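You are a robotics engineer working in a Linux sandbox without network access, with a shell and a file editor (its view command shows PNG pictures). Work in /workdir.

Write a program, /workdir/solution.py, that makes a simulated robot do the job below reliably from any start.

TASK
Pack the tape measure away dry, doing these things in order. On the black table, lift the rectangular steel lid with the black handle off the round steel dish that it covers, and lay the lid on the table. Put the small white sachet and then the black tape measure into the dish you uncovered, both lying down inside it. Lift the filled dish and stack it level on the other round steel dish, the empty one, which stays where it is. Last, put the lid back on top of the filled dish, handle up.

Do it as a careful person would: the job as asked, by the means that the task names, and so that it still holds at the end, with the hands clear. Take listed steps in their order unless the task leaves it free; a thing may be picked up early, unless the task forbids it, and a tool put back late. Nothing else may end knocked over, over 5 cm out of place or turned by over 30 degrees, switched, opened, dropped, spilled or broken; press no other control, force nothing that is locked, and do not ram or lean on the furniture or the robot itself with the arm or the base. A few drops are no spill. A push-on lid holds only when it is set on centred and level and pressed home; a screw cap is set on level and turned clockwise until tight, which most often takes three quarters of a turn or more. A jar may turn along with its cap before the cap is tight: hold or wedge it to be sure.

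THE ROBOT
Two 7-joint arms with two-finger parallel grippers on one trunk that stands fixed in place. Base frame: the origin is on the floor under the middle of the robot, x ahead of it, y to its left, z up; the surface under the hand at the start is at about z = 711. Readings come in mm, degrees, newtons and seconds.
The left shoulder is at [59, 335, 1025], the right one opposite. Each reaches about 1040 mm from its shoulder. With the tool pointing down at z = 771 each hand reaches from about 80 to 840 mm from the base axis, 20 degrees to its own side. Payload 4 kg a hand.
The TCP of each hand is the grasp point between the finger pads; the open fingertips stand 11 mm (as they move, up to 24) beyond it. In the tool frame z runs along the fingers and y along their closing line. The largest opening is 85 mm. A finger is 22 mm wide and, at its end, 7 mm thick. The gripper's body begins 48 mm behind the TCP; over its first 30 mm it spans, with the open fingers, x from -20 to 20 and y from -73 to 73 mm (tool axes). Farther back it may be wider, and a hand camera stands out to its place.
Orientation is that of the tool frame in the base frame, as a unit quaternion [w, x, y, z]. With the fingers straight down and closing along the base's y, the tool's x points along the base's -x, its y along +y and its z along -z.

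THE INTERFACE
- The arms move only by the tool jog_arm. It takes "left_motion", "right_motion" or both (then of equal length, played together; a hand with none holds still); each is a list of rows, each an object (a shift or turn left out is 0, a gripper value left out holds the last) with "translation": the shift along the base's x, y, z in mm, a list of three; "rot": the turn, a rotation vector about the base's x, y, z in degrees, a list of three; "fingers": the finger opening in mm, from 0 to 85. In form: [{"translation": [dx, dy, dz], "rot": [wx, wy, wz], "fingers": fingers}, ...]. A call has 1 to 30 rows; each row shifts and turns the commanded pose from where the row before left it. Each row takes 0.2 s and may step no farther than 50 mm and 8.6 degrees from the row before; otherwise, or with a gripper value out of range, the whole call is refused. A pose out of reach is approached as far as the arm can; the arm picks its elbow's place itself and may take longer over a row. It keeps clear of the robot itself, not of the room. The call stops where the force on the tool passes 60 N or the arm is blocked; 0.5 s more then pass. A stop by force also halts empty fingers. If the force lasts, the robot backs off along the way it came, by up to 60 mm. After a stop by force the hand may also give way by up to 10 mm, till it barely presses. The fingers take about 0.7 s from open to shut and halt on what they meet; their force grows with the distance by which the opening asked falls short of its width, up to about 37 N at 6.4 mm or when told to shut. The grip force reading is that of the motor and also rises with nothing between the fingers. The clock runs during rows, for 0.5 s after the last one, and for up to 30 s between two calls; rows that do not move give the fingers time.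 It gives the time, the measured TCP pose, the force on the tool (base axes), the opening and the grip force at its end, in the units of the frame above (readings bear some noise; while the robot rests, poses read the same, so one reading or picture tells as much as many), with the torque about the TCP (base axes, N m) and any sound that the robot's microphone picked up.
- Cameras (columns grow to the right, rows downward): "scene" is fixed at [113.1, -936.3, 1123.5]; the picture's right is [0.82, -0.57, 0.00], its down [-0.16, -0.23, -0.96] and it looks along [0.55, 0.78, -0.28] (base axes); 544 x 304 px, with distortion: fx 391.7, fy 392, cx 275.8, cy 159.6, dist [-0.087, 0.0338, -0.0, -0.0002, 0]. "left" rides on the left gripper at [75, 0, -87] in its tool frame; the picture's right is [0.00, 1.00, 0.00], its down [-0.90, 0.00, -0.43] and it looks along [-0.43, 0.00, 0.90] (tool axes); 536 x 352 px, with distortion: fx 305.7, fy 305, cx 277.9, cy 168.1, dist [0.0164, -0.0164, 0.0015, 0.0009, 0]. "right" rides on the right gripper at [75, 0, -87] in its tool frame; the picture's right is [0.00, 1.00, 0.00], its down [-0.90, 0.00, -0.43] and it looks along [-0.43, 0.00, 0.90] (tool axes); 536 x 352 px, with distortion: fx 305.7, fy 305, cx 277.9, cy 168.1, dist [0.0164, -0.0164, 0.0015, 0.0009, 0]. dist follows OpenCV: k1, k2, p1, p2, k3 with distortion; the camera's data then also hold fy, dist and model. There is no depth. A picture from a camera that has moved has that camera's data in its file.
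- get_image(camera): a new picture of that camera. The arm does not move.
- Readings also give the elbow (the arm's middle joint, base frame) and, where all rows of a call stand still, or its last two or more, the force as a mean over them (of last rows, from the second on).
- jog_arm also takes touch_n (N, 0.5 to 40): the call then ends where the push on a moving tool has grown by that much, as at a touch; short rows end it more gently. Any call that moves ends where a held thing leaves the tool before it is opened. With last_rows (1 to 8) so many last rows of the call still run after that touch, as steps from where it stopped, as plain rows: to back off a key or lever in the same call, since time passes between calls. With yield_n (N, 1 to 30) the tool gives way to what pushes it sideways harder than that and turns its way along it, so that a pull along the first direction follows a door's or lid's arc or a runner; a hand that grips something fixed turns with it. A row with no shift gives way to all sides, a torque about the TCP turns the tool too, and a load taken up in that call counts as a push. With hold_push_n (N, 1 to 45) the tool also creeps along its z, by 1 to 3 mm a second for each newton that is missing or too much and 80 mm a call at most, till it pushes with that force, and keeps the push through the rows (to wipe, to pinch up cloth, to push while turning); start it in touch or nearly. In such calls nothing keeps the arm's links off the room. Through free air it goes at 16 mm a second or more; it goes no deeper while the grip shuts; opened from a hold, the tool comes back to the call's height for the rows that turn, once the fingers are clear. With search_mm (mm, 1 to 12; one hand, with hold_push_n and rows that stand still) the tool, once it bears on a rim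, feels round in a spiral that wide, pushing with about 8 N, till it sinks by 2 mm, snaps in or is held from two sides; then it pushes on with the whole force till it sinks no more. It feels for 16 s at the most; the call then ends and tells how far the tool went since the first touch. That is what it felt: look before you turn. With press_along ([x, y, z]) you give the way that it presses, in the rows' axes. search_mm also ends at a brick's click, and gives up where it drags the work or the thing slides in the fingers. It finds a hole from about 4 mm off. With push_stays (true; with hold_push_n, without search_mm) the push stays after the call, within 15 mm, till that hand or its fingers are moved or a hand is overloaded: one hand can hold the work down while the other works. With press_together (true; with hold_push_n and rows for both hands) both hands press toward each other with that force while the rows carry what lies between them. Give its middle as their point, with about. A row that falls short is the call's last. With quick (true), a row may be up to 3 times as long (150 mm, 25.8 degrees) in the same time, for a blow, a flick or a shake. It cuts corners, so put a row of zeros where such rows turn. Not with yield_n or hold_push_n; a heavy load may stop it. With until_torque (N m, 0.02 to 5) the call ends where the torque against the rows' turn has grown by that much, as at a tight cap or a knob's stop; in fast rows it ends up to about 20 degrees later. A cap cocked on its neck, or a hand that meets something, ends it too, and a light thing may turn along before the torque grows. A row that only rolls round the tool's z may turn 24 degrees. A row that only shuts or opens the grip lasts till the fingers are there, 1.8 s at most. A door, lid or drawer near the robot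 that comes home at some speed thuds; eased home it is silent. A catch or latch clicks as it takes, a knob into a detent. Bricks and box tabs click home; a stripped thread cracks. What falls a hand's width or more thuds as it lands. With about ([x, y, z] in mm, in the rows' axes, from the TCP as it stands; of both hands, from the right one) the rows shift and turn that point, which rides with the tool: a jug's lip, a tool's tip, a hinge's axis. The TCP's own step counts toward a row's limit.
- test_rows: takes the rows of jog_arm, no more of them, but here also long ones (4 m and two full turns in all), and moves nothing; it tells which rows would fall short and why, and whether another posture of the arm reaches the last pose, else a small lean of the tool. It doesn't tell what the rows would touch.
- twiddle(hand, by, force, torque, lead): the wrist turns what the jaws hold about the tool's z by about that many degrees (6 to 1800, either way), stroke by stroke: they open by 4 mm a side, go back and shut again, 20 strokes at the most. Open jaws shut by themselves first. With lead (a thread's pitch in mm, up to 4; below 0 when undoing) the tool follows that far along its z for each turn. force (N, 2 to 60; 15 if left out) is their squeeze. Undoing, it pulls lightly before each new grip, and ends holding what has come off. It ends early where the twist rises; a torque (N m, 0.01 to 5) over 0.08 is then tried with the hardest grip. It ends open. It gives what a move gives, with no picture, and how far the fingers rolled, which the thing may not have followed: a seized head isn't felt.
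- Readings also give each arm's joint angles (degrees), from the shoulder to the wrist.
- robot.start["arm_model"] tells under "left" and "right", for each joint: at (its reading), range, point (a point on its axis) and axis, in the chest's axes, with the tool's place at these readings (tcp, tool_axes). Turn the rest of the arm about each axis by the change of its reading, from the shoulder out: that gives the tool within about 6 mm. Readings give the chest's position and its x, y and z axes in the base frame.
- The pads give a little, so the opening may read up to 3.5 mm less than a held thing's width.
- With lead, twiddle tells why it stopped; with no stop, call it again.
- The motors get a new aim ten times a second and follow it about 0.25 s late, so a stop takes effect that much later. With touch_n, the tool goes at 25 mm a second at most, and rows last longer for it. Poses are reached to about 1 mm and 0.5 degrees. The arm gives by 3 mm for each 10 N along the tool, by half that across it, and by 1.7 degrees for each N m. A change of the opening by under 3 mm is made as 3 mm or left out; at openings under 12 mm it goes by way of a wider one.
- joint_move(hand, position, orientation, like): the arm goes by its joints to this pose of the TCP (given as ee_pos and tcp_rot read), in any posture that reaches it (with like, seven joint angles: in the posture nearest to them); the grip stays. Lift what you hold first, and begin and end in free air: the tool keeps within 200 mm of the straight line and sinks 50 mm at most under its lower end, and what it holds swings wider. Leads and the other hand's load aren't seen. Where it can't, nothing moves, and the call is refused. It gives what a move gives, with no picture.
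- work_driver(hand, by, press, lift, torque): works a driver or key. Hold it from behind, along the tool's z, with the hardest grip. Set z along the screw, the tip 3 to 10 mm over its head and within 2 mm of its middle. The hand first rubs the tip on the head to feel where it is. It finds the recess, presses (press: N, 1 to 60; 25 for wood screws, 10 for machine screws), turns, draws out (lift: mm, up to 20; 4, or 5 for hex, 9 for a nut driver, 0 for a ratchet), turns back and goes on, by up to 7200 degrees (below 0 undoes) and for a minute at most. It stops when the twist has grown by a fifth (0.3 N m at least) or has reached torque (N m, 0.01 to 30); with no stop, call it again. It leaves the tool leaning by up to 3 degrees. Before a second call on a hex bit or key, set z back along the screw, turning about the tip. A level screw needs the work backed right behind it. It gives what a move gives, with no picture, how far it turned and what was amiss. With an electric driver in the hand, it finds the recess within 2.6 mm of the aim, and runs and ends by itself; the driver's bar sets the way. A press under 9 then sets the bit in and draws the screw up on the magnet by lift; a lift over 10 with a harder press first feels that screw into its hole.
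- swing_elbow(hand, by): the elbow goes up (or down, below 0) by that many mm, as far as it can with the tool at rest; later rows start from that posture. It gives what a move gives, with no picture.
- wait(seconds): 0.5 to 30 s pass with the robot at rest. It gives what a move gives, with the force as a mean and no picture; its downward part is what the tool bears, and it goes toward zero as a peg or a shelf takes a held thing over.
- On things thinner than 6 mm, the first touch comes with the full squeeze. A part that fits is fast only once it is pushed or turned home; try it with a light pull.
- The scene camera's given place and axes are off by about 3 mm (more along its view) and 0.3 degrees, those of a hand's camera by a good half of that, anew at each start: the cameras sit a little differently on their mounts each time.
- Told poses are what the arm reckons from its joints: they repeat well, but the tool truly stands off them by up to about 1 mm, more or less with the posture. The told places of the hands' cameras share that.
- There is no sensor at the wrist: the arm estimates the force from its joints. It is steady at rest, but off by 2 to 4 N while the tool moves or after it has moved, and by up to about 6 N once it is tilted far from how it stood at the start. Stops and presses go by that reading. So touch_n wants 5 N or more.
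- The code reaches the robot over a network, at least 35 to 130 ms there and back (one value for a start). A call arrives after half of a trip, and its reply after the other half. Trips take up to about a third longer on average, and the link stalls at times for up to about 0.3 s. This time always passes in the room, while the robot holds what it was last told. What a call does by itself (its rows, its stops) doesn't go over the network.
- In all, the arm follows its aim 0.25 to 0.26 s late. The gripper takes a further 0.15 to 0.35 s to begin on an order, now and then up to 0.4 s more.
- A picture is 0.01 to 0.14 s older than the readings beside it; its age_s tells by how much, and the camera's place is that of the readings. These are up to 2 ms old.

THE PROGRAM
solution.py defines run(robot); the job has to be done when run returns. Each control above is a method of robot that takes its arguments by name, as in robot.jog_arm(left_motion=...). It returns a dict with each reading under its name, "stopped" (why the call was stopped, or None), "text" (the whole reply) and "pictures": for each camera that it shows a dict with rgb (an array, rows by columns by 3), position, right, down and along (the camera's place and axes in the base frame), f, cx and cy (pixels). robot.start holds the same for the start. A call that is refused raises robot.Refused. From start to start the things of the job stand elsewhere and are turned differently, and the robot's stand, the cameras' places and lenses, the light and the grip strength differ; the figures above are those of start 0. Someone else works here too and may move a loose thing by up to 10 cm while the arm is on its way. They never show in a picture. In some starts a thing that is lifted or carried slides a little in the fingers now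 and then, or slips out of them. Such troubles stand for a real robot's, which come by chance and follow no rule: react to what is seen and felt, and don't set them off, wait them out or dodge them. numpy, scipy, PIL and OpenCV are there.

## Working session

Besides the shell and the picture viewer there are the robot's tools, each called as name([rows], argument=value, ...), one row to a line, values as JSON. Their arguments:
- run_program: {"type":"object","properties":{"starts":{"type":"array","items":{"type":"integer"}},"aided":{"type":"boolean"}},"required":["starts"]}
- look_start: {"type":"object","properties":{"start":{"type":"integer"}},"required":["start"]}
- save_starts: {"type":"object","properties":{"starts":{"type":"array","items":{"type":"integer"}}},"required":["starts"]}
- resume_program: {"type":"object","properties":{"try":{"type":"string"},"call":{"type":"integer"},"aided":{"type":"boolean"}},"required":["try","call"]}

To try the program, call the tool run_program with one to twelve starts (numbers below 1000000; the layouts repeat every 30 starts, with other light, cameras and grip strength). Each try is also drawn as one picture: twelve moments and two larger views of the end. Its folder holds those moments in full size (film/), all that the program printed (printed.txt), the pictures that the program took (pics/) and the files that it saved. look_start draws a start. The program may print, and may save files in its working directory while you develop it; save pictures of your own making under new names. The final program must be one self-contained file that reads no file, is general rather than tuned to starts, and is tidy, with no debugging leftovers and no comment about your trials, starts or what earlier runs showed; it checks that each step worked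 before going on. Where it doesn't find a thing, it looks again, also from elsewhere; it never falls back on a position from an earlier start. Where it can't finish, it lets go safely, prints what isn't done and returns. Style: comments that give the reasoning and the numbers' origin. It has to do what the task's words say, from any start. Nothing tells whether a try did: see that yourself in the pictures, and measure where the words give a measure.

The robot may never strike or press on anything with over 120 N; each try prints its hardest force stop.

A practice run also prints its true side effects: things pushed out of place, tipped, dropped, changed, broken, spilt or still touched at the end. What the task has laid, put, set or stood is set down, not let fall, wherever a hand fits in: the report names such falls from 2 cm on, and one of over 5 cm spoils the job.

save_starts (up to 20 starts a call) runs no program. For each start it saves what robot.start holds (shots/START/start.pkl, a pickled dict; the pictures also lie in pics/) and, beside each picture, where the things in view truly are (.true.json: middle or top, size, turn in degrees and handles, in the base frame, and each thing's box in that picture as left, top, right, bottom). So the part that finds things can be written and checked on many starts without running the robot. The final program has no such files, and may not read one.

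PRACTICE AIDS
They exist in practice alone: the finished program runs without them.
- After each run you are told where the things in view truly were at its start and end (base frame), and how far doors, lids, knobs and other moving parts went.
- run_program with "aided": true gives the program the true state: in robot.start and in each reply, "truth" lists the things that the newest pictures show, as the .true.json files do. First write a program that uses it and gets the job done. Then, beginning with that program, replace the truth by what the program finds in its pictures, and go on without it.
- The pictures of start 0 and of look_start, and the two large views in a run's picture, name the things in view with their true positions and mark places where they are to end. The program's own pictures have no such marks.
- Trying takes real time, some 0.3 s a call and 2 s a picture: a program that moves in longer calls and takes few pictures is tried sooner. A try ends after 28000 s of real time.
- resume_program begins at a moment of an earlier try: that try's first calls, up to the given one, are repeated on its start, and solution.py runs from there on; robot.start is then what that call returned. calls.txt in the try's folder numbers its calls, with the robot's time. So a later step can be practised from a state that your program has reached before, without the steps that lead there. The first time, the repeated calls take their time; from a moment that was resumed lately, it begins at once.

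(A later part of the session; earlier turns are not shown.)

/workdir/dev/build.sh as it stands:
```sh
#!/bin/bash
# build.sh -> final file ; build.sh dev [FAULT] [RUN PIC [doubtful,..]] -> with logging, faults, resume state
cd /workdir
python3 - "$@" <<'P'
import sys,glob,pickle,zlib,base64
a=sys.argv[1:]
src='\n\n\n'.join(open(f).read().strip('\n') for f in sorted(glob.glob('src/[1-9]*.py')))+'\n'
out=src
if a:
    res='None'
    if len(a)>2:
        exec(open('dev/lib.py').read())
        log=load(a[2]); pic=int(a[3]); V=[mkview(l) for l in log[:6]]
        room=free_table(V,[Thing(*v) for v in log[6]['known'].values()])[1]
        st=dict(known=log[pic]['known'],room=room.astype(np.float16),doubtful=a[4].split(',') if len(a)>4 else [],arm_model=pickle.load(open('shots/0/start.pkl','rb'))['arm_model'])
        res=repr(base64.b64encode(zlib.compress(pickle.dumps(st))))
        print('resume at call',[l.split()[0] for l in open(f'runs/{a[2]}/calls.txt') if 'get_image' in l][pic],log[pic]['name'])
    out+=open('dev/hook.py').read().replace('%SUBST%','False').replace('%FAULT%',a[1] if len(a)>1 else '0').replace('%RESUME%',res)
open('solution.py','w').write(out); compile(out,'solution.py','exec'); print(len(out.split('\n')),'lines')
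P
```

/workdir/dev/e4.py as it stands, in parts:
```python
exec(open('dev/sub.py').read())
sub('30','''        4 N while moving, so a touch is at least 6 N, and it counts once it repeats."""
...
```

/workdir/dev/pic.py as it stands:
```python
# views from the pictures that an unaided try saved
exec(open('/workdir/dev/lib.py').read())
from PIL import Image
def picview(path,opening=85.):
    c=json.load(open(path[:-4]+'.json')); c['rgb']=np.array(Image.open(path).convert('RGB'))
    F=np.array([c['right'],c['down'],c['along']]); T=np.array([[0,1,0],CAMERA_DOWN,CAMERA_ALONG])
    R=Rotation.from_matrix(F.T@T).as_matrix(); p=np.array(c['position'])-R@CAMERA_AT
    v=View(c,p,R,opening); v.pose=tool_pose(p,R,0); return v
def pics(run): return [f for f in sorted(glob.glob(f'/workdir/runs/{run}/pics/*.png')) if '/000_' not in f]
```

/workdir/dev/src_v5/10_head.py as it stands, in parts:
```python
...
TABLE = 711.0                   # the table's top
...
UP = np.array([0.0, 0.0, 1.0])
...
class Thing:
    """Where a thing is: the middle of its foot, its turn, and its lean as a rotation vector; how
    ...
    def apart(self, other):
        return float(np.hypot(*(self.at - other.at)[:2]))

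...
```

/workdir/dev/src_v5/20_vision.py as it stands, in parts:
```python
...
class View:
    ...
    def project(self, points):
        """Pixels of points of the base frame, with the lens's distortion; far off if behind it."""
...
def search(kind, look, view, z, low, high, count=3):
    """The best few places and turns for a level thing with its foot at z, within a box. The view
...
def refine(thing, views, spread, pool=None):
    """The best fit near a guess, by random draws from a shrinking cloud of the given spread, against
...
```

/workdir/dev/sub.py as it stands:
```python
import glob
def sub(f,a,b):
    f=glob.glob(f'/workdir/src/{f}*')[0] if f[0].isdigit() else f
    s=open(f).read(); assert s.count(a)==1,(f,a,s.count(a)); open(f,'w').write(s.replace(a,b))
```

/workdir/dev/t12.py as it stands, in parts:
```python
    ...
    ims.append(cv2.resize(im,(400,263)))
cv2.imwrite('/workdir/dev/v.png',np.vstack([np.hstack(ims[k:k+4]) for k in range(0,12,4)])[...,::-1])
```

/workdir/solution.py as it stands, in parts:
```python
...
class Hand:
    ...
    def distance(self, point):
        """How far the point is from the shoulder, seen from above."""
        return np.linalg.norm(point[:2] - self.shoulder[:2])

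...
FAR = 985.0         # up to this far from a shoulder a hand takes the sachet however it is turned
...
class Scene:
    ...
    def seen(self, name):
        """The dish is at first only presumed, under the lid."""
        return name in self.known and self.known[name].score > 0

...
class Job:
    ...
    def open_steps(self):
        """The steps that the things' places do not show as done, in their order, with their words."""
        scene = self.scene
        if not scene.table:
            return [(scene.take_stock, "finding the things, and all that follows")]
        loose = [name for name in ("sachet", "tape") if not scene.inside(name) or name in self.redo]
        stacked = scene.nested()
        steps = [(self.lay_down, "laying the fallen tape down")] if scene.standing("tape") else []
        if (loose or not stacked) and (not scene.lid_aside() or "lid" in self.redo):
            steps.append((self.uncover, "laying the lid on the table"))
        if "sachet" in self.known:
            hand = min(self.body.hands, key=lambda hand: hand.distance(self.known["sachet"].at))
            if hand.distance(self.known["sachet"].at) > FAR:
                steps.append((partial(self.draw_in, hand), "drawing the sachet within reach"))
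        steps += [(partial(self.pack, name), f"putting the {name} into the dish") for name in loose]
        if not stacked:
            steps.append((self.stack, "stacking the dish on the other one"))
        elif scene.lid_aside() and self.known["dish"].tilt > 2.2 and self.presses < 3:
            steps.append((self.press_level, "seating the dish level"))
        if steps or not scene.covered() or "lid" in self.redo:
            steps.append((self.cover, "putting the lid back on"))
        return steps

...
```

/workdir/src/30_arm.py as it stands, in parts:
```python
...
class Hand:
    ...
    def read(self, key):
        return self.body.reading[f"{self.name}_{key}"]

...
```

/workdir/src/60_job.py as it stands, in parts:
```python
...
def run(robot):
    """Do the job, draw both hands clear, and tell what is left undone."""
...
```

run_program(starts=[1040,1041,1042,1043,1044,1045,1046,1047,1048,1049,1122,1124])

```text
start 1040: the program ran to its end; ended at 349 s after 253 calls; force stops 0; side effects: none; picture: runs/036_start1040/film.png
truly, at the start (base frame, mm): parts bath lid middle [536.0, 64.0, 772.0], turned 90.0 degrees; black card table top [616.0, -66.0, 711.0], turned 90.0 degrees; desiccant sachet middle [891.0, 162.0, 713.0], turned 81.0 degrees; steel parts dish middle [536.0, 64.0, 732.0], turned 90.0 degrees; tape measure middle [465.0, -168.0, 728.0], turned -156.0 degrees; steel parts dish middle [603.0, 291.0, 732.0], turned 175.0 degrees; tape lock slide middle [457.0, -141.0, 725.0], slid to 0.0 (shut 0.0, open 6.0); tape hook middle [442.0, -152.0, 725.0], slid to -0.0 (shut 0.0, open 210.0); mobile phone middle [632.0, -121.0, 716.0], turned 57.0 degrees; yellow square head middle [338.0, -190.0, 721.0], slid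 to -0.0 (shut -20.0, open 301.0); square lock nut middle [329.0, -179.0, 724.0], turned to 180.0 degrees (shut 0.0, open 180.0); test supply middle [513.0, 540.0, 763.0], turned 90.0 degrees; combination square middle [331.0, -40.0, 717.0], turned 76.0 degrees; blue bleed nipple cap middle [577.0, -470.0, 788.0], turned 99.0 degrees; sway bar middle [769.0, -490.0, 757.0], turned 99.0 degrees; short bush bracket middle [327.0, -419.0, 780.0], turned to 0.0 degrees (shut 0.0, open 45.0)
truly, at the end (base frame, mm): parts bath lid middle [605.0, 290.0, 790.0], turned 120.0 degrees; black card table top [616.0, -66.0, 711.0], turned 90.0 degrees; steel parts dish middle [603.0, 291.0, 746.0], turned 101.0 degrees; steel parts dish middle [603.0, 291.0, 732.0], turned 175.0 degrees; short bush bracket middle [327.0, -419.0, 780.0], turned to 0.0 degrees (shut 0.0, open 45.0); blue bleed nipple cap middle [577.0, -470.0, 788.0], turned 99.0 degrees; test supply middle [513.0, 540.0, 763.0], turned 90.0 degrees; test supply plug middle [367.0, 670.0, 811.0], turned 90.0 degrees; far sway bar arm middle [234.0, -543.0, 753.0], turned to -0.0 degrees (shut 0.0, open 25.0); yellow square head middle [338.0, -190.0, 721.0], slid to -0.0 (shut -20.0, open 301.0); square lock nut middle [329.0, -179.0, 724.0], turned to 180.0 degrees (shut 0.0, open 180.0); test supply cord middle [397.0, 643.0, 731.0]; sway bar middle [769.0, -490.0, 757.0], turned 99.0 degrees
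truly, parts that move: tape lock slide slides from 0 (shut) to 6 (open) mm: 0 at the start, 0 to 0 on the way, 0 at the end; tape hook slides from 0 (shut) to 210 (open) mm: -0 at the start, -0 to -0 on the way, -0 at the end; yellow square head slides from -20 (shut) to 301 (open) mm: -0 at the start, -0 to -0 on the way, -0 at the end; square lock nut turns from 0 (shut) to 180 (open) degrees: 180 at the start, 180 to 180 on the way, 180 at the end; short bush bracket turns from 0 (shut) to 45 (open) degrees: 0 at the start, 0 to 0 on the way, 0 at the end; far sway bar arm turns from 0 (shut) to 25 (open) degrees: -0 at the start, -0 to -0 on the way, -0 at the end; phone power key slides from 0 (shut) to 1 (open) mm: -0 at the start, -0 to -0 on the way, -0 at the end; loom connector turns from -15 (shut) to 60 (open) degrees: -1.1 at the start, -1.1 to -1.1 on the way, -1.1 at the end
Trouble: the sachet slipped out of the fingers.
Trouble: the dish slid in the fingers.
Trouble: the dish slid in the fingers.
The tape measure is packed away.

start 1041: the program ran to its end; ended at 322 s after 201 calls; force stops 0; side effects: none; picture: runs/036_start1041/film.png
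truly, at the start (base frame, mm): parts bath lid middle [586.0, 64.0, 772.0], turned 90.0 degrees; black card table top [666.0, -66.0, 711.0], turned 90.0 degrees; desiccant sachet middle [850.0, -41.0, 713.0], turned 19.0 degrees; steel parts dish middle [586.0, 64.0, 732.0], turned 90.0 degrees; tape measure middle [530.0, -154.0, 728.0], turned 139.0 degrees; steel parts dish middle [953.0, 228.0, 732.0], turned 123.0 degrees; tape lock slide middle [551.0, -135.0, 725.0], slid to 0.0 (shut 0.0, open 6.0); tape hook middle [535.0, -126.0, 725.0], slid to -0.0 (shut 0.0, open 210.0); yellow square head middle [388.0, -190.0, 721.0], slid to -0.0 (shut -20.0, open 301.0); short bush bracket middle [377.0, -419.0, 780.0], turned to 0.0 degrees (shut 0.0, open 45.0); mobile phone middle [682.0, -121.0, 716.0], turned 57.0 degrees; combination square middle [381.0, -40.0, 717.0], turned 76.0 degrees; sway bar middle [819.0, -490.0, 757.0], turned 99.0 degrees; test supply middle [563.0, 540.0, 763.0], turned 90.0 degrees; loom connector middle [878.0, -320.0, 802.0], turned to -1.1 degrees (shut -15.0, open 60.0)
truly, at the end (base frame, mm): parts bath lid middle [959.0, 225.0, 791.0], turned -120.0 degrees; black card table top [666.0, -66.0, 711.0], turned 90.0 degrees; steel parts dish middle [953.0, 229.0, 746.0], turned 2.0 degrees; steel parts dish middle [953.0, 228.0, 732.0], turned 123.0 degrees; short bush bracket middle [377.0, -419.0, 780.0], turned to 0.0 degrees (shut 0.0, open 45.0); blue bleed nipple cap middle [627.0, -470.0, 788.0], turned 99.0 degrees; test supply middle [563.0, 540.0, 763.0], turned 90.0 degrees; far sway bar arm middle [284.0, -543.0, 753.0], turned to -0.0 degrees (shut 0.0, open 25.0); test supply plug middle [417.0, 670.0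, 811.0], turned 90.0 degrees; yellow square head middle [388.0, -190.0, 721.0], slid to -0.0 (shut -20.0, open 301.0); test supply cord middle [447.0, 643.0, 731.0]; test supply power key middle [645.0, 576.0, 738.0], slid to -0.0 (shut 0.0, open 2.0); sway bar middle [819.0, -490.0, 757.0], turned 99.0 degrees
truly, parts that move: tape lock slide slides from 0 (shut) to 6 (open) mm: 0 at the start, 0 to 0 on the way, 0 at the end; tape hook slides from 0 (shut) to 210 (open) mm: -0 at the start, -0 to -0 on the way, -0 at the end; yellow square head slides from -20 (shut) to 301 (open) mm: -0 at the start, -0 to -0 on the way, -0 at the end; short bush bracket turns from 0 (shut) to 45 (open) degrees: 0 at the start, 0 to 0 on the way, 0 at the end; loom connector turns from -15 (shut) to 60 (open) degrees: -1.1 at the start, -1.1 to -1.1 on the way, -1.1 at the end; far sway bar arm turns from 0 (shut) to 25 (open) degrees: -0 at the start, -0 to -0 on the way, -0 at the end; square lock nut turns from 0 (shut) to 180 (open) degrees: 180 at the start, 180 to 180 on the way, 180 at the end; test supply power key slides from 0 (shut) to 2 (open) mm: -0 at the start, -0 to -0 on the way, -0 at the end
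Trouble: the lid slipped out of the fingers.
Trouble: the lid is no longer under the hand.
The tape measure is packed away.

start 1042: the program ran to its end; ended at 283 s after 204 calls; force stops 0; side effects: none; picture: runs/036_start1042/film.png
truly, at the start (base frame, mm): parts bath lid middle [636.0, 64.0, 772.0], turned 90.0 degrees; black card table top [716.0, -66.0, 711.0], turned 90.0 degrees; desiccant sachet middle [988.0, 133.0, 713.0], turned -19.0 degrees; steel parts dish middle [636.0, 64.0, 732.0], turned 90.0 degrees; tape measure middle [586.0, -143.0, 728.0], turned 109.0 degrees; steel parts dish middle [876.0, 285.0, 732.0], turned -66.0 degrees; yellow square head middle [438.0, -190.0, 721.0], slid to -0.0 (shut -20.0, open 301.0); square lock nut middle [429.0, -178.0, 724.0], turned to 180.0 degrees (shut 0.0, open 180.0); tape lock slide middle [613.0, -137.0, 725.0], slid to 0.0 (shut 0.0, open 6.0); short bush bracket middle [427.0, -419.0, 780.0], turned to 0.0 degrees (shut 0.0, open 45.0); tape hook middle [604.0, -121.0, 725.0], slid to -0.0 (shut 0.0, open 210.0); combination square middle [431.0, -40.0, 717.0], turned 76.0 degrees; mobile phone middle [732.0, -121.0, 716.0], turned 57.0 degrees; test supply middle [613.0, 540.0, 763.0], turned 90.0 degrees; sway bar middle [869.0, -490.0, 757.0], turned 99.0 degrees; far sway bar arm middle [334.0, -543.0, 753.0], turned to -0.0 degrees (shut 0.0, open 25.0)
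truly, at the end (base frame, mm): parts bath lid middle [877.0, 285.0, 790.0], turned 140.0 degrees; black card table top [716.0, -66.0, 711.0], turned 90.0 degrees; steel parts dish middle [876.0, 286.0, 746.0], turned 94.0 degrees; steel parts dish middle [876.0, 285.0, 732.0], turned -66.0 degrees; short bush bracket middle [427.0, -419.0, 780.0], turned to 0.0 degrees (shut 0.0, open 45.0); far sway bar arm middle [334.0, -543.0, 753.0], turned to -0.0 degrees (shut 0.0, open 25.0); test supply plug middle [467.0, 670.0, 811.0], turned 90.0 degrees; test supply middle [613.0, 540.0, 763.0], turned 90.0 degrees; blue bleed nipple cap middle [677.0, -470.0, 788.0], turned 99.0 degrees; yellow square head middle [438.0, -190.0, 721.0], slid to -0.0 (shut -20.0, open 301.0)
truly, parts that move: yellow square head slides from -20 (shut) to 301 (open) mm: -0 at the start, -0 to -0 on the way, -0 at the end; square lock nut turns from 0 (shut) to 180 (open) degrees: 180 at the start, 180 to 180 on the way, 180 at the end; tape lock slide slides from 0 (shut) to 6 (open) mm: 0 at the start, 0 to 0 on the way, 0 at the end; short bush bracket turns from 0 (shut) to 45 (open) degrees: 0 at the start, 0 to 0 on the way, 0 at the end; tape hook slides from 0 (shut) to 210 (open) mm: -0 at the start, -0 to -0 on the way, -0 at the end; far sway bar arm turns from 0 (shut) to 25 (open) degrees: -0 at the start, -0 to -0 on the way, -0 at the end; test supply power key slides from 0 (shut) to 2 (open) mm: -0 at the start, -0 to -0 on the way, -0 at the end; loom connector turns from -15 (shut) to 60 (open) degrees: -1.1 at the start, -1.1 to -1.1 on the way, -1.1 at the end
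Trouble: the sachet slipped out of the fingers.
Trouble: a finger met something on the way to the sachet.
The tape measure is packed away.

start 1043: the program ran to its end; ended at 262 s after 180 calls; force stops 0; side effects: none; picture: runs/036_start1043/film.png
truly, at the start (base frame, mm): parts bath lid middle [536.0, 63.0, 772.0], turned 90.0 degrees; black card table top [616.0, -66.0, 711.0], turned 90.0 degrees; desiccant sachet middle [787.0, 91.0, 713.0], turned 120.0 degrees; steel parts dish middle [536.0, 63.0, 732.0], turned 90.0 degrees; tape measure middle [439.0, -88.0, 728.0], turned 167.0 degrees; steel parts dish middle [660.0, 310.0, 732.0], turned 0.0 degrees; tape lock slide middle [449.0, -62.0, 725.0], slid to 0.0 (shut 0.0, open 6.0); mobile phone middle [631.0, -121.0, 716.0], turned 57.0 degrees; yellow square head middle [338.0, -190.0, 721.0], slid to -0.0 (shut -20.0, open 301.0); combination square middle [331.0, -40.0, 717.0], turned 76.0 degrees; test supply middle [513.0, 540.0, 763.0], turned 90.0 degrees; sway bar middle [768.0, -490.0, 757.0], turned 99.0 degrees; test supply power key middle [595.0, 576.0, 738.0], slid to -0.0 (shut 0.0, open 2.0); loom connector middle [828.0, -320.0, 802.0], turned to -1.1 degrees (shut -15.0, open 60.0); short bush bracket middle [327.0, -419.0, 780.0], turned to 0.0 degrees (shut 0.0, open 45.0); red test probe middle [750.0, 497.0, 722.0], turned -90.0 degrees
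truly, at the end (base frame, mm): parts bath lid middle [662.0, 312.0, 790.0], turned 140.0 degrees; black card table top [616.0, -66.0, 711.0], turned 90.0 degrees; steel parts dish middle [660.0, 312.0, 746.0], turned 90.0 degrees; steel parts dish middle [660.0, 312.0, 732.0], turned 0.0 degrees; short bush bracket middle [327.0, -419.0, 780.0], turned to 0.0 degrees (shut 0.0, open 45.0); blue bleed nipple cap middle [577.0, -470.0, 788.0], turned 99.0 degrees; test supply middle [513.0, 540.0, 763.0], turned 90.0 degrees; test supply plug middle [367.0, 670.0, 811.0], turned 90.0 degrees; far sway bar arm middle [234.0, -544.0, 753.0], turned to -0.0 degrees (shut 0.0, open 25.0); yellow square head middle [338.0, -190.0, 721.0], slid to -0.0 (shut -20.0, open 301.0); test supply power key middle [595.0, 576.0, 738.0], slid to -0.0 (shut 0.0, open 2.0); sway bar middle [768.0, -490.0, 757.0], turned 99.0 degrees
truly, parts that move: tape lock slide slides from 0 (shut) to 6 (open) mm: 0 at the start, 0 to 0 on the way, 0 at the end; yellow square head slides from -20 (shut) to 301 (open) mm: -0 at the start, -0 to -0 on the way, -0 at the end; test supply power key slides from 0 (shut) to 2 (open) mm: -0 at the start, -0 to -0 on the way, -0 at the end; loom connector turns from -15 (shut) to 60 (open) degrees: -1.1 at the start, -1.1 to -1.1 on the way, -1.1 at the end; short bush bracket turns from 0 (shut) to 45 (open) degrees: 0 at the start, 0 to 0 on the way, 0 at the end; far sway bar arm turns from 0 (shut) to 25 (open) degrees: -0 at the start, -0 to -0 on the way, -0 at the end; square lock nut turns from 0 (shut) to 180 (open) degrees: 180 at the start, 180 to 180 on the way, 180 at the end; tape hook slides from 0 (shut) to 210 (open) mm: -0 at the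 start, -0 to -0 on the way, -0 at the end
The tape measure is packed away.

start 1044: the program ran to its end; ended at 306 s after 200 calls; force stops 0; side effects: none; picture: runs/036_start1044/film.png
truly, at the start (base frame, mm): parts bath lid middle [814.0, 36.0, 772.0], turned -90.0 degrees; black card table top [734.0, 166.0, 711.0], turned -90.0 degrees; desiccant sachet middle [561.0, 60.0, 713.0], turned -15.0 degrees; steel parts dish middle [814.0, 36.0, 732.0], turned -90.0 degrees; tape measure middle [910.0, 176.0, 728.0], turned -79.0 degrees; steel parts dish middle [448.0, -119.0, 732.0], turned 66.0 degrees; loom connector middle [522.0, 420.0, 802.0], turned to -1.1 degrees (shut -15.0, open 60.0); loom tail middle [477.0, 473.0, 800.0], turned to 0.0 degrees (shut -50.0, open 50.0); caliper slider middle [447.0, 247.0, 719.0], slid to 55.0 (shut 0.0, open 150.0); long bush bracket middle [368.0, 415.0, 768.0], turned to -0.0 degrees (shut 0.0, open 60.0); dial caliper middle [429.0, 255.0, 714.0], turned -170.0 degrees; caliper lock screw middle [437.0, 225.0, 716.0], turned to 0.0 degrees (shut 0.0, open 120.0); caliper thumb wheel middle [417.0, 255.0, 715.0], turned to 573.0 degrees (shut -20.0, open 1600.0); phone power key middle [674.0, 224.0, 717.0], slid to -0.0 (shut 0.0, open 1.0); sway bar middle [582.0, 590.0, 757.0], turned -81.0 degrees; phone volume key middle [701.0, 266.0, 717.0], slid to -0.0 (shut 0.0, open 1.0)
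truly, at the end (base frame, mm): parts bath lid middle [449.0, -119.0, 790.0], turned -80.0 degrees; black card table top [734.0, 166.0, 711.0], turned -90.0 degrees; desiccant sachet middle [414.0, -124.0, 741.0], turned -83.0 degrees; steel parts dish middle [448.0, -119.0, 746.0], turned -115.0 degrees; tape measure middle [469.0, -117.0, 756.0], turned -85.0 degrees; steel parts dish middle [448.0, -119.0, 732.0], turned 66.0 degrees; loom tail middle [477.0, 473.0, 800.0], turned to 0.0 degrees (shut -50.0, open 50.0); loom connector middle [522.0, 420.0, 802.0], turned to -1.1 degrees (shut -15.0, open 60.0); long bush bracket middle [368.0, 415.0, 768.0], turned to -0.0 degrees (shut 0.0, open 60.0); caliper slider middle [447.0, 247.0, 719.0], slid to 55.0 (shut 0.0, open 150.0); dial caliper middle [429.0, 255.0, 714.0], turned -170.0 degrees; sway bar middle [582.0, 590.0, 757.0], turned -81.0 degrees; red test probe middle [600.0, -397.0, 722.0], turned 90.0 degrees; tape hook middle [446.0, -134.0, 753.0], slid to -0.0 (shut 0.0, open 210.0); tape lock slide middle [441.0, -116.0, 753.0], slid to 0.0 (shut 0.0, open 6.0); two-core probe lead middle [668.0, -558.0, 714.0]
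truly, parts that move: loom connector turns from -15 (shut) to 60 (open) degrees: -1.1 at the start, -1.1 to -1.1 on the way, -1.1 at the end; loom tail turns from -50 (shut) to 50 (open) degrees: 0 at the start, 0 to 0 on the way, 0 at the end; caliper slider slides from 0 (shut) to 150 (open) mm: 55 at the start, 55 to 55 on the way, 55 at the end; long bush bracket turns from 0 (shut) to 60 (open) degrees: -0 at the start, -0 to -0 on the way, -0 at the end; caliper lock screw turns from 0 (shut) to 120 (open) degrees: 0 at the start, 0 to 0 on the way, 0 at the end; caliper thumb wheel turns from -20 (shut) to 1600 (open) degrees: 573 at the start, 573 to 573 on the way, 573 at the end; phone power key slides from 0 (shut) to 1 (open) mm: -0 at the start, -0 to -0 on the way, -0 at the end; phone volume key slides from 0 (shut) to 1 (open) mm: -0 at the start, -0 to -0 on the way, -0 at the end
The tape measure is packed away.

start 1045: the program ran to its end; ended at 279 s after 191 calls; force stops 0; side effects: none; picture: runs/036_start1045/film.png
truly, at the start (base frame, mm): parts bath lid middle [586.0, 113.0, 772.0], turned 90.0 degrees; black card table top [666.0, -16.0, 711.0], turned 90.0 degrees; desiccant sachet middle [736.0, 49.0, 713.0], turned -90.0 degrees; steel parts dish middle [586.0, 113.0, 732.0], turned 90.0 degrees; tape measure middle [540.0, -50.0, 728.0], turned 167.0 degrees; steel parts dish middle [928.0, 230.0, 732.0], turned -5.0 degrees; yellow square head middle [388.0, -140.0, 721.0], slid to 0.0 (shut -20.0, open 301.0); tape hook middle [531.0, -23.0, 725.0], slid to -0.0 (shut 0.0, open 210.0); short bush bracket middle [377.0, -369.0, 780.0], turned to 0.0 degrees (shut 0.0, open 45.0); mobile phone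 middle [681.0, -71.0, 716.0], turned 57.0 degrees; test supply middle [563.0, 590.0, 763.0], turned 90.0 degrees; combination square middle [381.0, 10.0, 717.0], turned 76.0 degrees; sway bar middle [818.0, -440.0, 757.0], turned 99.0 degrees; test supply power key middle [645.0, 626.0, 738.0], slid to -0.0 (shut 0.0, open 2.0); loom connector middle [878.0, -270.0, 802.0], turned to -1.1 degrees (shut -15.0, open 60.0); red test probe middle [800.0, 547.0, 722.0], turned -90.0 degrees
truly, at the end (base frame, mm): parts bath lid middle [931.0, 232.0, 790.0], turned 139.0 degrees; black card table top [666.0, -16.0, 711.0], turned 90.0 degrees; steel parts dish middle [928.0, 230.0, 746.0], turned 56.0 degrees; steel parts dish middle [928.0, 230.0, 732.0], turned -5.0 degrees; short bush bracket middle [377.0, -369.0, 780.0], turned to 0.0 degrees (shut 0.0, open 45.0); blue bleed nipple cap middle [627.0, -420.0, 788.0], turned 99.0 degrees; far sway bar arm middle [284.0, -494.0, 753.0], turned to -0.0 degrees (shut 0.0, open 25.0); test supply middle [563.0, 590.0, 763.0], turned 90.0 degrees; test supply plug middle [417.0, 720.0, 811.0], turned 90.0 degrees; yellow square head middle [388.0, -140.0, 721.0], slid to 0.0 (shut -20.0, open 301.0); test supply power key middle [645.0, 626.0, 738.0], slid to -0.0 (shut 0.0, open 2.0); sway bar middle [818.0, -440.0, 757.0], turned 99.0 degrees
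truly, parts that move: yellow square head slides from -20 (shut) to 301 (open) mm: 0 at the start, 0 to 0 on the way, 0 at the end; tape hook slides from 0 (shut) to 210 (open) mm: -0 at the start, -0 to -0 on the way, -0 at the end; short bush bracket turns from 0 (shut) to 45 (open) degrees: 0 at the start, 0 to 0 on the way, 0 at the end; test supply power key slides from 0 (shut) to 2 (open) mm: -0 at the start, -0 to -0 on the way, -0 at the end; loom connector turns from -15 (shut) to 60 (open) degrees: -1.1 at the start, -1.1 to -1.1 on the way, -1.1 at the end; far sway bar arm turns from 0 (shut) to 25 (open) degrees: -0 at the start, -0 to -0 on the way, -0 at the end; tape lock slide slides from 0 (shut) to 6 (open) mm: 0 at the start, 0 to 0 on the way, 0 at the end; square lock nut turns from 0 (shut) to 180 (open) degrees: 180 at the start, 180 to 180 on the way, 180 at the end
The tape measure is packed away.

start 1046: the program ran to its end; ended at 322 s after 218 calls; force stops 0; side effects: none; picture: runs/036_start1046/film.png
truly, at the start (base frame, mm): parts bath lid middle [586.0, 64.0, 772.0], turned 90.0 degrees; black card table top [666.0, -66.0, 711.0], turned 90.0 degrees; desiccant sachet middle [884.0, 16.0, 713.0], turned 143.0 degrees; steel parts dish middle [586.0, 64.0, 732.0], turned 90.0 degrees; tape measure middle [505.0, -145.0, 728.0], turned 89.0 degrees; steel parts dish middle [937.0, 216.0, 732.0], turned 131.0 degrees; square lock nut middle [379.0, -178.0, 724.0], turned to 180.0 degrees (shut 0.0, open 180.0); yellow square head middle [388.0, -190.0, 721.0], slid to -0.0 (shut -20.0, open 301.0); tape hook middle [529.0, -131.0, 725.0], slid to -0.0 (shut 0.0, open 210.0); combination square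 middle [381.0, -40.0, 717.0], turned 76.0 degrees; short bush bracket middle [377.0, -419.0, 780.0], turned to 0.0 degrees (shut 0.0, open 45.0); test supply middle [563.0, 540.0, 763.0], turned 90.0 degrees; mobile phone middle [682.0, -121.0, 716.0], turned 57.0 degrees; blue bleed nipple cap middle [627.0, -470.0, 788.0], turned 99.0 degrees
truly, at the end (base frame, mm): parts bath lid middle [936.0, 215.0, 790.0], turned 170.0 degrees; black card table top [666.0, -66.0, 711.0], turned 90.0 degrees; steel parts dish middle [937.0, 217.0, 746.0], turned 62.0 degrees; tape measure middle [928.0, 196.0, 756.0], turned 151.0 degrees; steel parts dish middle [937.0, 216.0, 732.0], turned 131.0 degrees; short bush bracket middle [377.0, -419.0, 780.0], turned to 0.0 degrees (shut 0.0, open 45.0); blue bleed nipple cap middle [627.0, -470.0, 788.0], turned 99.0 degrees; test supply middle [563.0, 540.0, 763.0], turned 90.0 degrees; far sway bar arm middle [284.0, -543.0, 753.0], turned to -0.0 degrees (shut 0.0, open 25.0); yellow square head middle [388.0, -190.0, 721.0], slid to -0.0 (shut -20.0, open 301.0); square lock nut middle [379.0, -178.0, 724.0], turned to 180.0 degrees (shut 0.0, open 180.0); test supply cord middle [447.0, 643.0, 731.0]; sway bar middle [819.0, -490.0, 757.0], turned 99.0 degrees
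truly, parts that move: square lock nut turns from 0 (shut) to 180 (open) degrees: 180 at the start, 180 to 180 on the way, 180 at the end; yellow square head slides from -20 (shut) to 301 (open) mm: -0 at the start, -0 to -0 on the way, -0 at the end; tape hook slides from 0 (shut) to 210 (open) mm: -0 at the start, -0 to -0 on the way, -0 at the end; short bush bracket turns from 0 (shut) to 45 (open) degrees: 0 at the start, 0 to 0 on the way, 0 at the end; far sway bar arm turns from 0 (shut) to 25 (open) degrees: -0 at the start, -0 to -0 on the way, -0 at the end; tape lock slide slides from 0 (shut) to 6 (open) mm: 0 at the start, 0 to 0 on the way, 0 at the end; loom connector turns from -15 (shut) to 60 (open) degrees: -1.1 at the start, -1.1 to -1.1 on the way, -1.1 at the end; phone volume key slides from 0 (shut) to 1 (open) mm: -0 at the start, -0 to -0 on the way, -0 at the end
Trouble: the sachet is no longer under the hand.
The tape measure is packed away.

start 1047: the program ran to its end; ended at 305 s after 199 calls; force stops 0; side effects: none; picture: runs/036_start1047/film.png
truly, at the start (base frame, mm): parts bath lid middle [586.0, 113.0, 772.0], turned 90.0 degrees; black card table top [666.0, -16.0, 711.0], turned 90.0 degrees; desiccant sachet middle [701.0, 163.0, 713.0], turned 149.0 degrees; steel parts dish middle [586.0, 113.0, 732.0], turned 90.0 degrees; tape measure middle [545.0, -41.0, 728.0], turned -20.0 degrees; steel parts dish middle [942.0, 209.0, 732.0], turned 82.0 degrees; tape lock slide middle [532.0, -66.0, 725.0], slid to 0.0 (shut 0.0, open 6.0); tape hook middle [551.0, -69.0, 725.0], slid to -0.0 (shut 0.0, open 210.0); yellow square head middle [388.0, -140.0, 721.0], slid to 0.0 (shut -20.0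, open 301.0); short bush bracket middle [377.0, -369.0, 780.0], turned to 0.0 degrees (shut 0.0, open 45.0); mobile phone middle [681.0, -71.0, 716.0], turned 57.0 degrees; combination square middle [381.0, 10.0, 717.0], turned 76.0 degrees; test supply middle [563.0, 590.0, 763.0], turned 90.0 degrees; sway bar middle [818.0, -440.0, 757.0], turned 99.0 degrees; loom connector middle [878.0, -270.0, 802.0], turned to -1.1 degrees (shut -15.0, open 60.0); test supply power key middle [645.0, 626.0, 738.0], slid to -0.0 (shut 0.0, open 2.0)
truly, at the end (base frame, mm): parts bath lid middle [946.0, 211.0, 791.0], turned -99.0 degrees; black card table top [666.0, -16.0, 711.0], turned 90.0 degrees; steel parts dish middle [942.0, 209.0, 746.0], turned 143.0 degrees; steel parts dish middle [942.0, 209.0, 732.0], turned 82.0 degrees; short bush bracket middle [377.0, -369.0, 780.0], turned to 0.0 degrees (shut 0.0, open 45.0); blue bleed nipple cap middle [627.0, -420.0, 788.0], turned 99.0 degrees; far sway bar arm middle [284.0, -494.0, 753.0], turned to -0.0 degrees (shut 0.0, open 25.0); test supply middle [563.0, 590.0, 763.0], turned 90.0 degrees; test supply plug middle [417.0, 720.0, 811.0], turned 90.0 degrees; yellow square head middle [388.0, -140.0, 721.0], slid to 0.0 (shut -20.0, open 301.0); test supply cord middle [447.0, 693.0, 731.0]; test supply power key middle [645.0, 626.0, 738.0], slid to -0.0 (shut 0.0, open 2.0); sway bar middle [818.0, -440.0, 757.0], turned 99.0 degrees
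truly, parts that move: tape lock slide slides from 0 (shut) to 6 (open) mm: 0 at the start, 0 to 0 on the way, 0 at the end; tape hook slides from 0 (shut) to 210 (open) mm: -0 at the start, -0 to -0 on the way, -0 at the end; yellow square head slides from -20 (shut) to 301 (open) mm: 0 at the start, 0 to 0 on the way, 0 at the end; short bush bracket turns from 0 (shut) to 45 (open) degrees: 0 at the start, 0 to 0 on the way, 0 at the end; loom connector turns from -15 (shut) to 60 (open) degrees: -1.1 at the start, -1.1 to -1.1 on the way, -1.1 at the end; test supply power key slides from 0 (shut) to 2 (open) mm: -0 at the start, -0 to -0 on the way, -0 at the end; far sway bar arm turns from 0 (shut) to 25 (open) degrees: -0 at the start, -0 to -0 on the way, -0 at the end; square lock nut turns from 0 (shut) to 180 (open) degrees: 180 at the start, 180 to 180 on the way, 180 at the end
Trouble: the lid slipped out of the fingers.
The tape measure is packed away.

start 1048: the program ran to its end; ended at 304 s after 198 calls; force stops 0; side effects: none; picture: runs/036_start1048/film.png
truly, at the start (base frame, mm): parts bath lid middle [536.0, 63.0, 772.0], turned 90.0 degrees; black card table top [616.0, -66.0, 711.0], turned 90.0 degrees; desiccant sachet middle [968.0, 103.0, 713.0], turned -84.0 degrees; steel parts dish middle [536.0, 63.0, 732.0], turned 90.0 degrees; tape measure middle [449.0, -65.0, 728.0], turned 23.0 degrees; steel parts dish middle [746.0, 217.0, 732.0], turned -178.0 degrees; tape lock slide middle [456.0, -92.0, 725.0], slid to 0.0 (shut 0.0, open 6.0); tape hook middle [472.0, -82.0, 725.0], slid to -0.0 (shut 0.0, open 210.0); mobile phone middle [631.0, -121.0, 716.0], turned 57.0 degrees; yellow square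 head middle [338.0, -190.0, 721.0], slid to -0.0 (shut -20.0, open 301.0); combination square middle [331.0, -40.0, 717.0], turned 76.0 degrees; sway bar middle [768.0, -490.0, 757.0], turned 99.0 degrees; short bush bracket middle [327.0, -419.0, 780.0], turned to 0.0 degrees (shut 0.0, open 45.0); test supply middle [513.0, 540.0, 763.0], turned 90.0 degrees; loom connector middle [828.0, -320.0, 802.0], turned to -1.1 degrees (shut -15.0, open 60.0); test supply power key middle [595.0, 576.0, 738.0], slid to -0.0 (shut 0.0, open 2.0)
truly, at the end (base frame, mm): parts bath lid middle [746.0, 219.0, 790.0], turned 180.0 degrees; black card table top [616.0, -66.0, 711.0], turned 90.0 degrees; steel parts dish middle [746.0, 217.0, 746.0], turned 120.0 degrees; steel parts dish middle [746.0, 217.0, 732.0], turned -178.0 degrees; short bush bracket middle [327.0, -419.0, 780.0], turned to 0.0 degrees (shut 0.0, open 45.0); blue bleed nipple cap middle [577.0, -470.0, 788.0], turned 99.0 degrees; test supply middle [513.0, 540.0, 763.0], turned 90.0 degrees; test supply plug middle [367.0, 670.0, 811.0], turned 90.0 degrees; far sway bar arm middle [234.0, -544.0, 753.0], turned to -0.0 degrees (shut 0.0, open 25.0); yellow square head middle [338.0, -190.0, 721.0], slid to -0.0 (shut -20.0, open 301.0); test supply power key middle [595.0, 576.0, 738.0], slid to -0.0 (shut 0.0, open 2.0); sway bar middle [768.0, -490.0, 757.0], turned 99.0 degrees; red test probe middle [750.0, 497.0, 722.0], turned -90.0 degrees
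truly, parts that move: tape lock slide slides from 0 (shut) to 6 (open) mm: 0 at the start, 0 to 0 on the way, 0 at the end; tape hook slides from 0 (shut) to 210 (open) mm: -0 at the start, -0 to -0 on the way, -0 at the end; yellow square head slides from -20 (shut) to 301 (open) mm: -0 at the start, -0 to -0 on the way, -0 at the end; short bush bracket turns from 0 (shut) to 45 (open) degrees: 0 at the start, 0 to 0 on the way, 0 at the end; loom connector turns from -15 (shut) to 60 (open) degrees: -1.1 at the start, -1.1 to -1.1 on the way, -1.1 at the end; test supply power key slides from 0 (shut) to 2 (open) mm: -0 at the start, -0 to -0 on the way, -0 at the end; far sway bar arm turns from 0 (shut) to 25 (open) degrees: -0 at the start, -0 to -0 on the way, -0 at the end; square lock nut turns from 0 (shut) to 180 (open) degrees: 180 at the start, 180 to 180 on the way, 180 at the end
Trouble: the lid is no longer under the hand.
The tape measure is packed away.

start 1049: the program ran to its end; ended at 250 s after 175 calls; force stops 0; side effects: none; picture: runs/036_start1049/film.png
truly, at the start (base frame, mm): parts bath lid middle [536.0, 114.0, 772.0], turned 90.0 degrees; black card table top [616.0, -16.0, 711.0], turned 90.0 degrees; desiccant sachet middle [769.0, 5.0, 713.0], turned -141.0 degrees; steel parts dish middle [536.0, 114.0, 732.0], turned 90.0 degrees; tape measure middle [472.0, -90.0, 728.0], turned -59.0 degrees; steel parts dish middle [740.0, 206.0, 732.0], turned -104.0 degrees; tape lock slide middle [446.0, -101.0, 725.0], slid to 0.0 (shut 0.0, open 6.0); tape hook middle [459.0, -115.0, 725.0], slid to -0.0 (shut 0.0, open 210.0); square lock nut middle [329.0, -129.0, 724.0], turned to 180.0 degrees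 (shut 0.0, open 180.0); yellow square head middle [338.0, -140.0, 721.0], slid to -0.0 (shut -20.0, open 301.0); combination square middle [331.0, 10.0, 717.0], turned 76.0 degrees; mobile phone middle [632.0, -71.0, 716.0], turned 57.0 degrees; short bush bracket middle [327.0, -369.0, 780.0], turned to 0.0 degrees (shut 0.0, open 45.0)
truly, at the end (base frame, mm): parts bath lid middle [740.0, 207.0, 790.0], turned 160.0 degrees; black card table top [616.0, -16.0, 711.0], turned 90.0 degrees; steel parts dish middle [740.0, 206.0, 746.0], turned 88.0 degrees; steel parts dish middle [740.0, 206.0, 732.0], turned -104.0 degrees; short bush bracket middle [327.0, -369.0, 780.0], turned to 0.0 degrees (shut 0.0, open 45.0); blue bleed nipple cap middle [577.0, -420.0, 788.0], turned 99.0 degrees; test supply middle [513.0, 590.0, 763.0], turned 90.0 degrees; far sway bar arm middle [234.0, -493.0, 753.0], turned to -0.0 degrees (shut 0.0, open 25.0); test supply plug middle [367.0, 720.0, 811.0], turned 90.0 degrees; sway bar middle [769.0, -440.0, 757.0], turned 99.0 degrees; yellow square head middle [338.0, -140.0, 721.0], slid to -0.0 (shut -20.0, open 301.0)
truly, parts that move: tape lock slide slides from 0 (shut) to 6 (open) mm: 0 at the start, 0 to 0 on the way, 0 at the end; tape hook slides from 0 (shut) to 210 (open) mm: -0 at the start, -0 to -0 on the way, -0 at the end; square lock nut turns from 0 (shut) to 180 (open) degrees: 180 at the start, 180 to 180 on the way, 180 at the end; yellow square head slides from -20 (shut) to 301 (open) mm: -0 at the start, -0 to -0 on the way, -0 at the end; short bush bracket turns from 0 (shut) to 45 (open) degrees: 0 at the start, 0 to 0 on the way, 0 at the end; far sway bar arm turns from 0 (shut) to 25 (open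) degrees: -0 at the start, -0 to -0 on the way, -0 at the end; caliper lock screw turns from 0 (shut) to 120 (open) degrees: 0 at the start, 0 to 0 on the way, 0 at the end; loom connector turns from -15 (shut) to 60 (open) degrees: -1.1 at the start, -1.1 to -1.1 on the way, -1.1 at the end
The tape measure is packed away.

start 1122: the program ran to its end; ended at 276 s after 184 calls; force stops 0; side effects: none; picture: runs/036_start1122/film.png
truly, at the start (base frame, mm): parts bath lid middle [636.0, 64.0, 772.0], turned 90.0 degrees; black card table top [716.0, -66.0, 711.0], turned 90.0 degrees; desiccant sachet middle [968.0, -29.0, 713.0], turned -160.0 degrees; steel parts dish middle [636.0, 64.0, 732.0], turned 90.0 degrees; tape measure middle [564.0, -102.0, 728.0], turned 25.0 degrees; steel parts dish middle [853.0, 269.0, 732.0], turned -19.0 degrees; square lock nut middle [429.0, -178.0, 724.0], turned to 180.0 degrees (shut 0.0, open 180.0); yellow square head middle [438.0, -190.0, 721.0], slid to -0.0 (shut -20.0, open 301.0); tape lock slide middle [572.0, -129.0, 725.0], slid to 0.0 (shut 0.0, open 6.0); tape hook middle [587.0, -118.0, 725.0], slid to -0.0 (shut 0.0, open 210.0); short bush bracket middle [427.0, -419.0, 780.0], turned to 0.0 degrees (shut 0.0, open 45.0); combination square middle [431.0, -40.0, 717.0], turned 76.0 degrees; blue bleed nipple cap middle [677.0, -470.0, 788.0], turned 99.0 degrees; mobile phone middle [732.0, -121.0, 716.0], turned 57.0 degrees; test supply middle [613.0, 540.0, 763.0], turned 90.0 degrees; sway bar middle [869.0, -490.0, 757.0], turned 99.0 degrees
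truly, at the end (base frame, mm): parts bath lid middle [855.0, 271.0, 790.0], turned -120.0 degrees; black card table top [716.0, -66.0, 711.0], turned 90.0 degrees; steel parts dish middle [853.0, 269.0, 746.0], turned 87.0 degrees; tape measure middle [845.0, 252.0, 756.0], turned -4.0 degrees; steel parts dish middle [853.0, 269.0, 732.0], turned -19.0 degrees; short bush bracket middle [427.0, -419.0, 780.0], turned to 0.0 degrees (shut 0.0, open 45.0); far sway bar arm middle [334.0, -543.0, 753.0], turned to -0.0 degrees (shut 0.0, open 25.0); test supply plug middle [467.0, 670.0, 811.0], turned 90.0 degrees; test supply middle [613.0, 540.0, 763.0], turned 90.0 degrees; blue bleed nipple cap middle [677.0, -470.0, 788.0], turned 99.0 degrees
truly, parts that move: square lock nut turns from 0 (shut) to 180 (open) degrees: 180 at the start, 180 to 180 on the way, 180 at the end; yellow square head slides from -20 (shut) to 301 (open) mm: -0 at the start, -0 to -0 on the way, -0 at the end; tape lock slide slides from 0 (shut) to 6 (open) mm: 0 at the start, 0 to 0 on the way, 0 at the end; tape hook slides from 0 (shut) to 210 (open) mm: -0 at the start, -0 to -0 on the way, -0 at the end; short bush bracket turns from 0 (shut) to 45 (open) degrees: 0 at the start, 0 to 0 on the way, 0 at the end; far sway bar arm turns from 0 (shut) to 25 (open) degrees: -0 at the start, -0 to -0 on the way, -0 at the end; test supply power key slides from 0 (shut) to 2 (open) mm: -0 at the start, -0 to -0 on the way, -0 at the end; loom connector turns from -15 (shut) to 60 (open) degrees: -1.1 at the start, -1.1 to -1.1 on the way, -1.1 at the end
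The tape measure is packed away.

start 1124: the program ran to its end; ended at 332 s after 220 calls; force stops 0; side effects: none; picture: runs/036_start1124/film.png
truly, at the start (base frame, mm): parts bath lid middle [586.0, 63.0, 772.0], turned 90.0 degrees; black card table top [666.0, -66.0, 711.0], turned 90.0 degrees; desiccant sachet middle [968.0, 170.0, 713.0], turned -56.0 degrees; steel parts dish middle [586.0, 63.0, 732.0], turned 90.0 degrees; tape measure middle [495.0, -88.0, 728.0], turned 17.0 degrees; steel parts dish middle [582.0, 277.0, 732.0], turned -31.0 degrees; tape lock slide middle [500.0, -116.0, 725.0], slid to 0.0 (shut 0.0, open 6.0); tape hook middle [516.0, -107.0, 725.0], slid to -0.0 (shut 0.0, open 210.0); yellow square head middle [388.0, -190.0, 721.0], slid to 0.0 (shut -20.0, open 301.0); mobile phone middle [681.0, -121.0, 716.0], turned 57.0 degrees; combination square middle [381.0, -40.0, 717.0], turned 76.0 degrees; short bush bracket middle [377.0, -419.0, 780.0], turned to 0.0 degrees (shut 0.0, open 45.0); test supply middle [563.0, 540.0, 763.0], turned 90.0 degrees; sway bar middle [818.0, -490.0, 757.0], turned 99.0 degrees
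truly, at the end (base frame, mm): parts bath lid middle [585.0, 280.0, 791.0], turned 90.0 degrees; black card table top [666.0, -66.0, 711.0], turned 90.0 degrees; steel parts dish middle [582.0, 277.0, 746.0], turned 97.0 degrees; steel parts dish middle [582.0, 277.0, 732.0], turned -31.0 degrees; short bush bracket middle [377.0, -419.0, 780.0], turned to 0.0 degrees (shut 0.0, open 45.0); blue bleed nipple cap middle [627.0, -470.0, 788.0], turned 99.0 degrees; test supply middle [563.0, 540.0, 763.0], turned 90.0 degrees; far sway bar arm middle [284.0, -544.0, 753.0], turned to -0.0 degrees (shut 0.0, open 25.0); test supply plug middle [417.0, 670.0, 811.0], turned 90.0 degrees; yellow square head middle [388.0, -190.0, 721.0], slid to 0.0 (shut -20.0, open 301.0); sway bar middle [818.0, -490.0, 757.0], turned 99.0 degrees
truly, parts that move: tape lock slide slides from 0 (shut) to 6 (open) mm: 0 at the start, 0 to 0 on the way, 0 at the end; tape hook slides from 0 (shut) to 210 (open) mm: -0 at the start, -0 to -0 on the way, -0 at the end; yellow square head slides from -20 (shut) to 301 (open) mm: 0 at the start, 0 to 0 on the way, 0 at the end; short bush bracket turns from 0 (shut) to 45 (open) degrees: 0 at the start, 0 to 0 on the way, 0 at the end; far sway bar arm turns from 0 (shut) to 25 (open) degrees: -0 at the start, -0 to -0 on the way, -0 at the end; square lock nut turns from 0 (shut) to 180 (open) degrees: 180 at the start, 180 to 180 on the way, 180 at the end; loom connector turns from -15 (shut) to 60 (open) degrees: -1.1 at the start, -1.1 to -1.1 on the way, -1.1 at the end; phone volume key slides from 0 (shut) to 1 (open) mm: -0 at the start, -0 to -0 on the way, -0 at the end
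Trouble: the sachet is no longer under the hand.
The tape measure is packed away.
```

```bash
cd /workdir && cat > dev/ends.py <<'E'
# for each unaided try: the last open view of the stacked dish, and the last view
exec(open('/workdir/dev/pic.py').read())
from multiprocessing import Pool
def crop(v,at):
    c=v.project(at+30*UP); r=int(115*v.picture['f']/np.linalg.norm(at+30*UP-v.position))
    im=np.pad(v.rgb.astype(np.uint8),((300,300),(300,300),(0,0)))
    x,y=(c+300).astype(int); return cv2.resize(im[y-r:y+r,x-r:x+r],(190,190),interpolation=cv2.INTER_AREA)
def one(run):
    P=pics(run); last=picview(P[-1]); z=TABLE+60
    c=last.position+last.frame[2]*(z-last.position[2])/last.frame[2][2]
    lid=refine(search('lid','lid',last,z,c[:2]-90,c[:2]+90)[0],[last],(3,)*6)
    at=np.array([*lid.at[:2],TABLE+14]); best=None
    for f in P[::-1][1:]:
        v=picview(f)
        u=v.project(at)
        if not(100<u[0]<440 and 60<u[1]<280) or np.linalg.norm(v.position-at)<215: continue
        t=refine(search('tape','tape',v,TABLE+28,at[:2]-40,at[:2]+40)[0],[v],(3,3,0,3,0,0))
        if t.score>0.66: best=v; break
    d=refine(Thing('dish',at),[best],(3,)*6)
    im=np.hstack([crop(best,at),crop(last,at)]); cv2.putText(im,run[-4:],(3,14),0,.5,(255,255,0),1)
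    return im,f"{run} dish tilt {d.tilt:.1f} lid tilt {lid.tilt:.1f} off {lid.apart(d):.1f}"
runs=sorted(os.path.basename(r) for r in glob.glob(f'/workdir/runs/{sys.argv[1]}_*'))
with Pool(2) as P: R=P.map(one,runs)
print('\n'.join(r[1] for r in R)); ims=[r[0] for r in R]; ims+=[ims[0]*0]*(-len(ims)%3)
Image.fromarray(np.vstack([np.hstack(ims[i:i+3]) for i in range(0,len(ims),3)])).save('/workdir/dev/v.png')
E
python3 dev/ends.py 036
```

```text
036_start1040 dish tilt 0.4 lid tilt 1.9 off 2.8
036_start1041 dish tilt 0.3 lid tilt 2.5 off 7.5
036_start1042 dish tilt 1.2 lid tilt 1.0 off 0.8
036_start1043 dish tilt 1.1 lid tilt 2.1 off 2.7
036_start1044 dish tilt 1.2 lid tilt 1.9 off 1.6
036_start1045 dish tilt 0.5 lid tilt 2.1 off 3.7
036_start1046 dish tilt 0.6 lid tilt 2.3 off 1.9
036_start1047 dish tilt 1.3 lid tilt 1.8 off 5.1
036_start1048 dish tilt 0.5 lid tilt 2.7 off 0.8
036_start1049 dish tilt 0.1 lid tilt 1.4 off 2.3
036_start1122 dish tilt 0.4 lid tilt 2.7 off 3.9
036_start1124 dish tilt 0.4 lid tilt 2.1 off 2.6
```

View /workdir/dev/v.png

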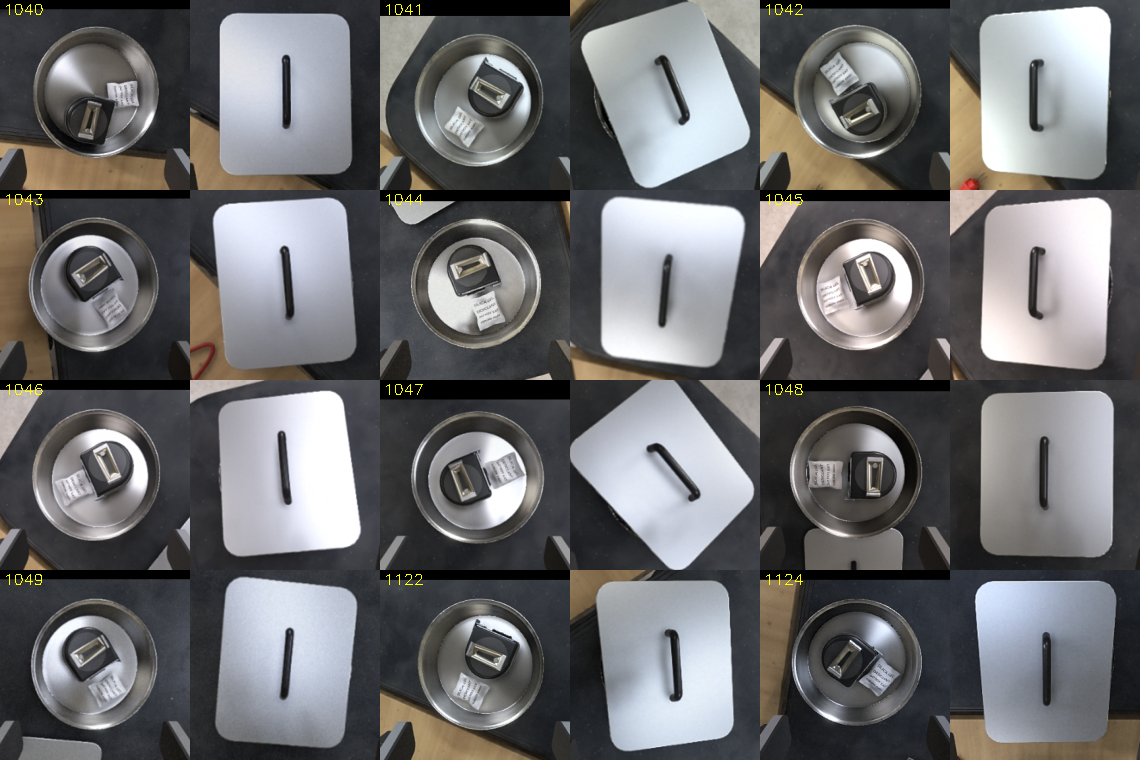

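```bash
cd /workdir && cat > dev/e5.py <<'E'
exec(open('dev/sub.py').read())
sub('60','''        if "sachet" in self.known:
            hand = min(self.body.hands, key=lambda hand: hand.distance(self.known["sachet"].at))
            if hand.distance(self.known["sachet"].at) > FAR:
                steps.append((partial(self.draw_in, hand), "drawing the sachet within reach"))
''','''        if "sachet" in loose and scene.seen("sachet"):
            at = self.known["sachet"].at
            nearer = min(self.body.hands, key=lambda hand: hand.distance(at))
            if nearer.distance(at) > FAR:
                steps.append((partial(self.draw_in, nearer), "drawing the sachet within reach"))
''')
E
python3 dev/e5.py; dev/build.sh && cp solution.py dev/final_v4.py; awk 'length>110' solution.py; grep -n -i -E "\b(trial|tries|start [0-9]|earlier|debug|todo|run [0-9])" solution.py; grep -n -E "open\(|pickle|truth|import " solution.py
```

```text
1748 lines
13:import copy
14:from contextlib import contextmanager, suppress
15:from dataclasses import dataclass, field, replace
16:from functools import partial
18:import cv2
19:import numpy as np
20:from scipy.spatial.transform import Rotation
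```

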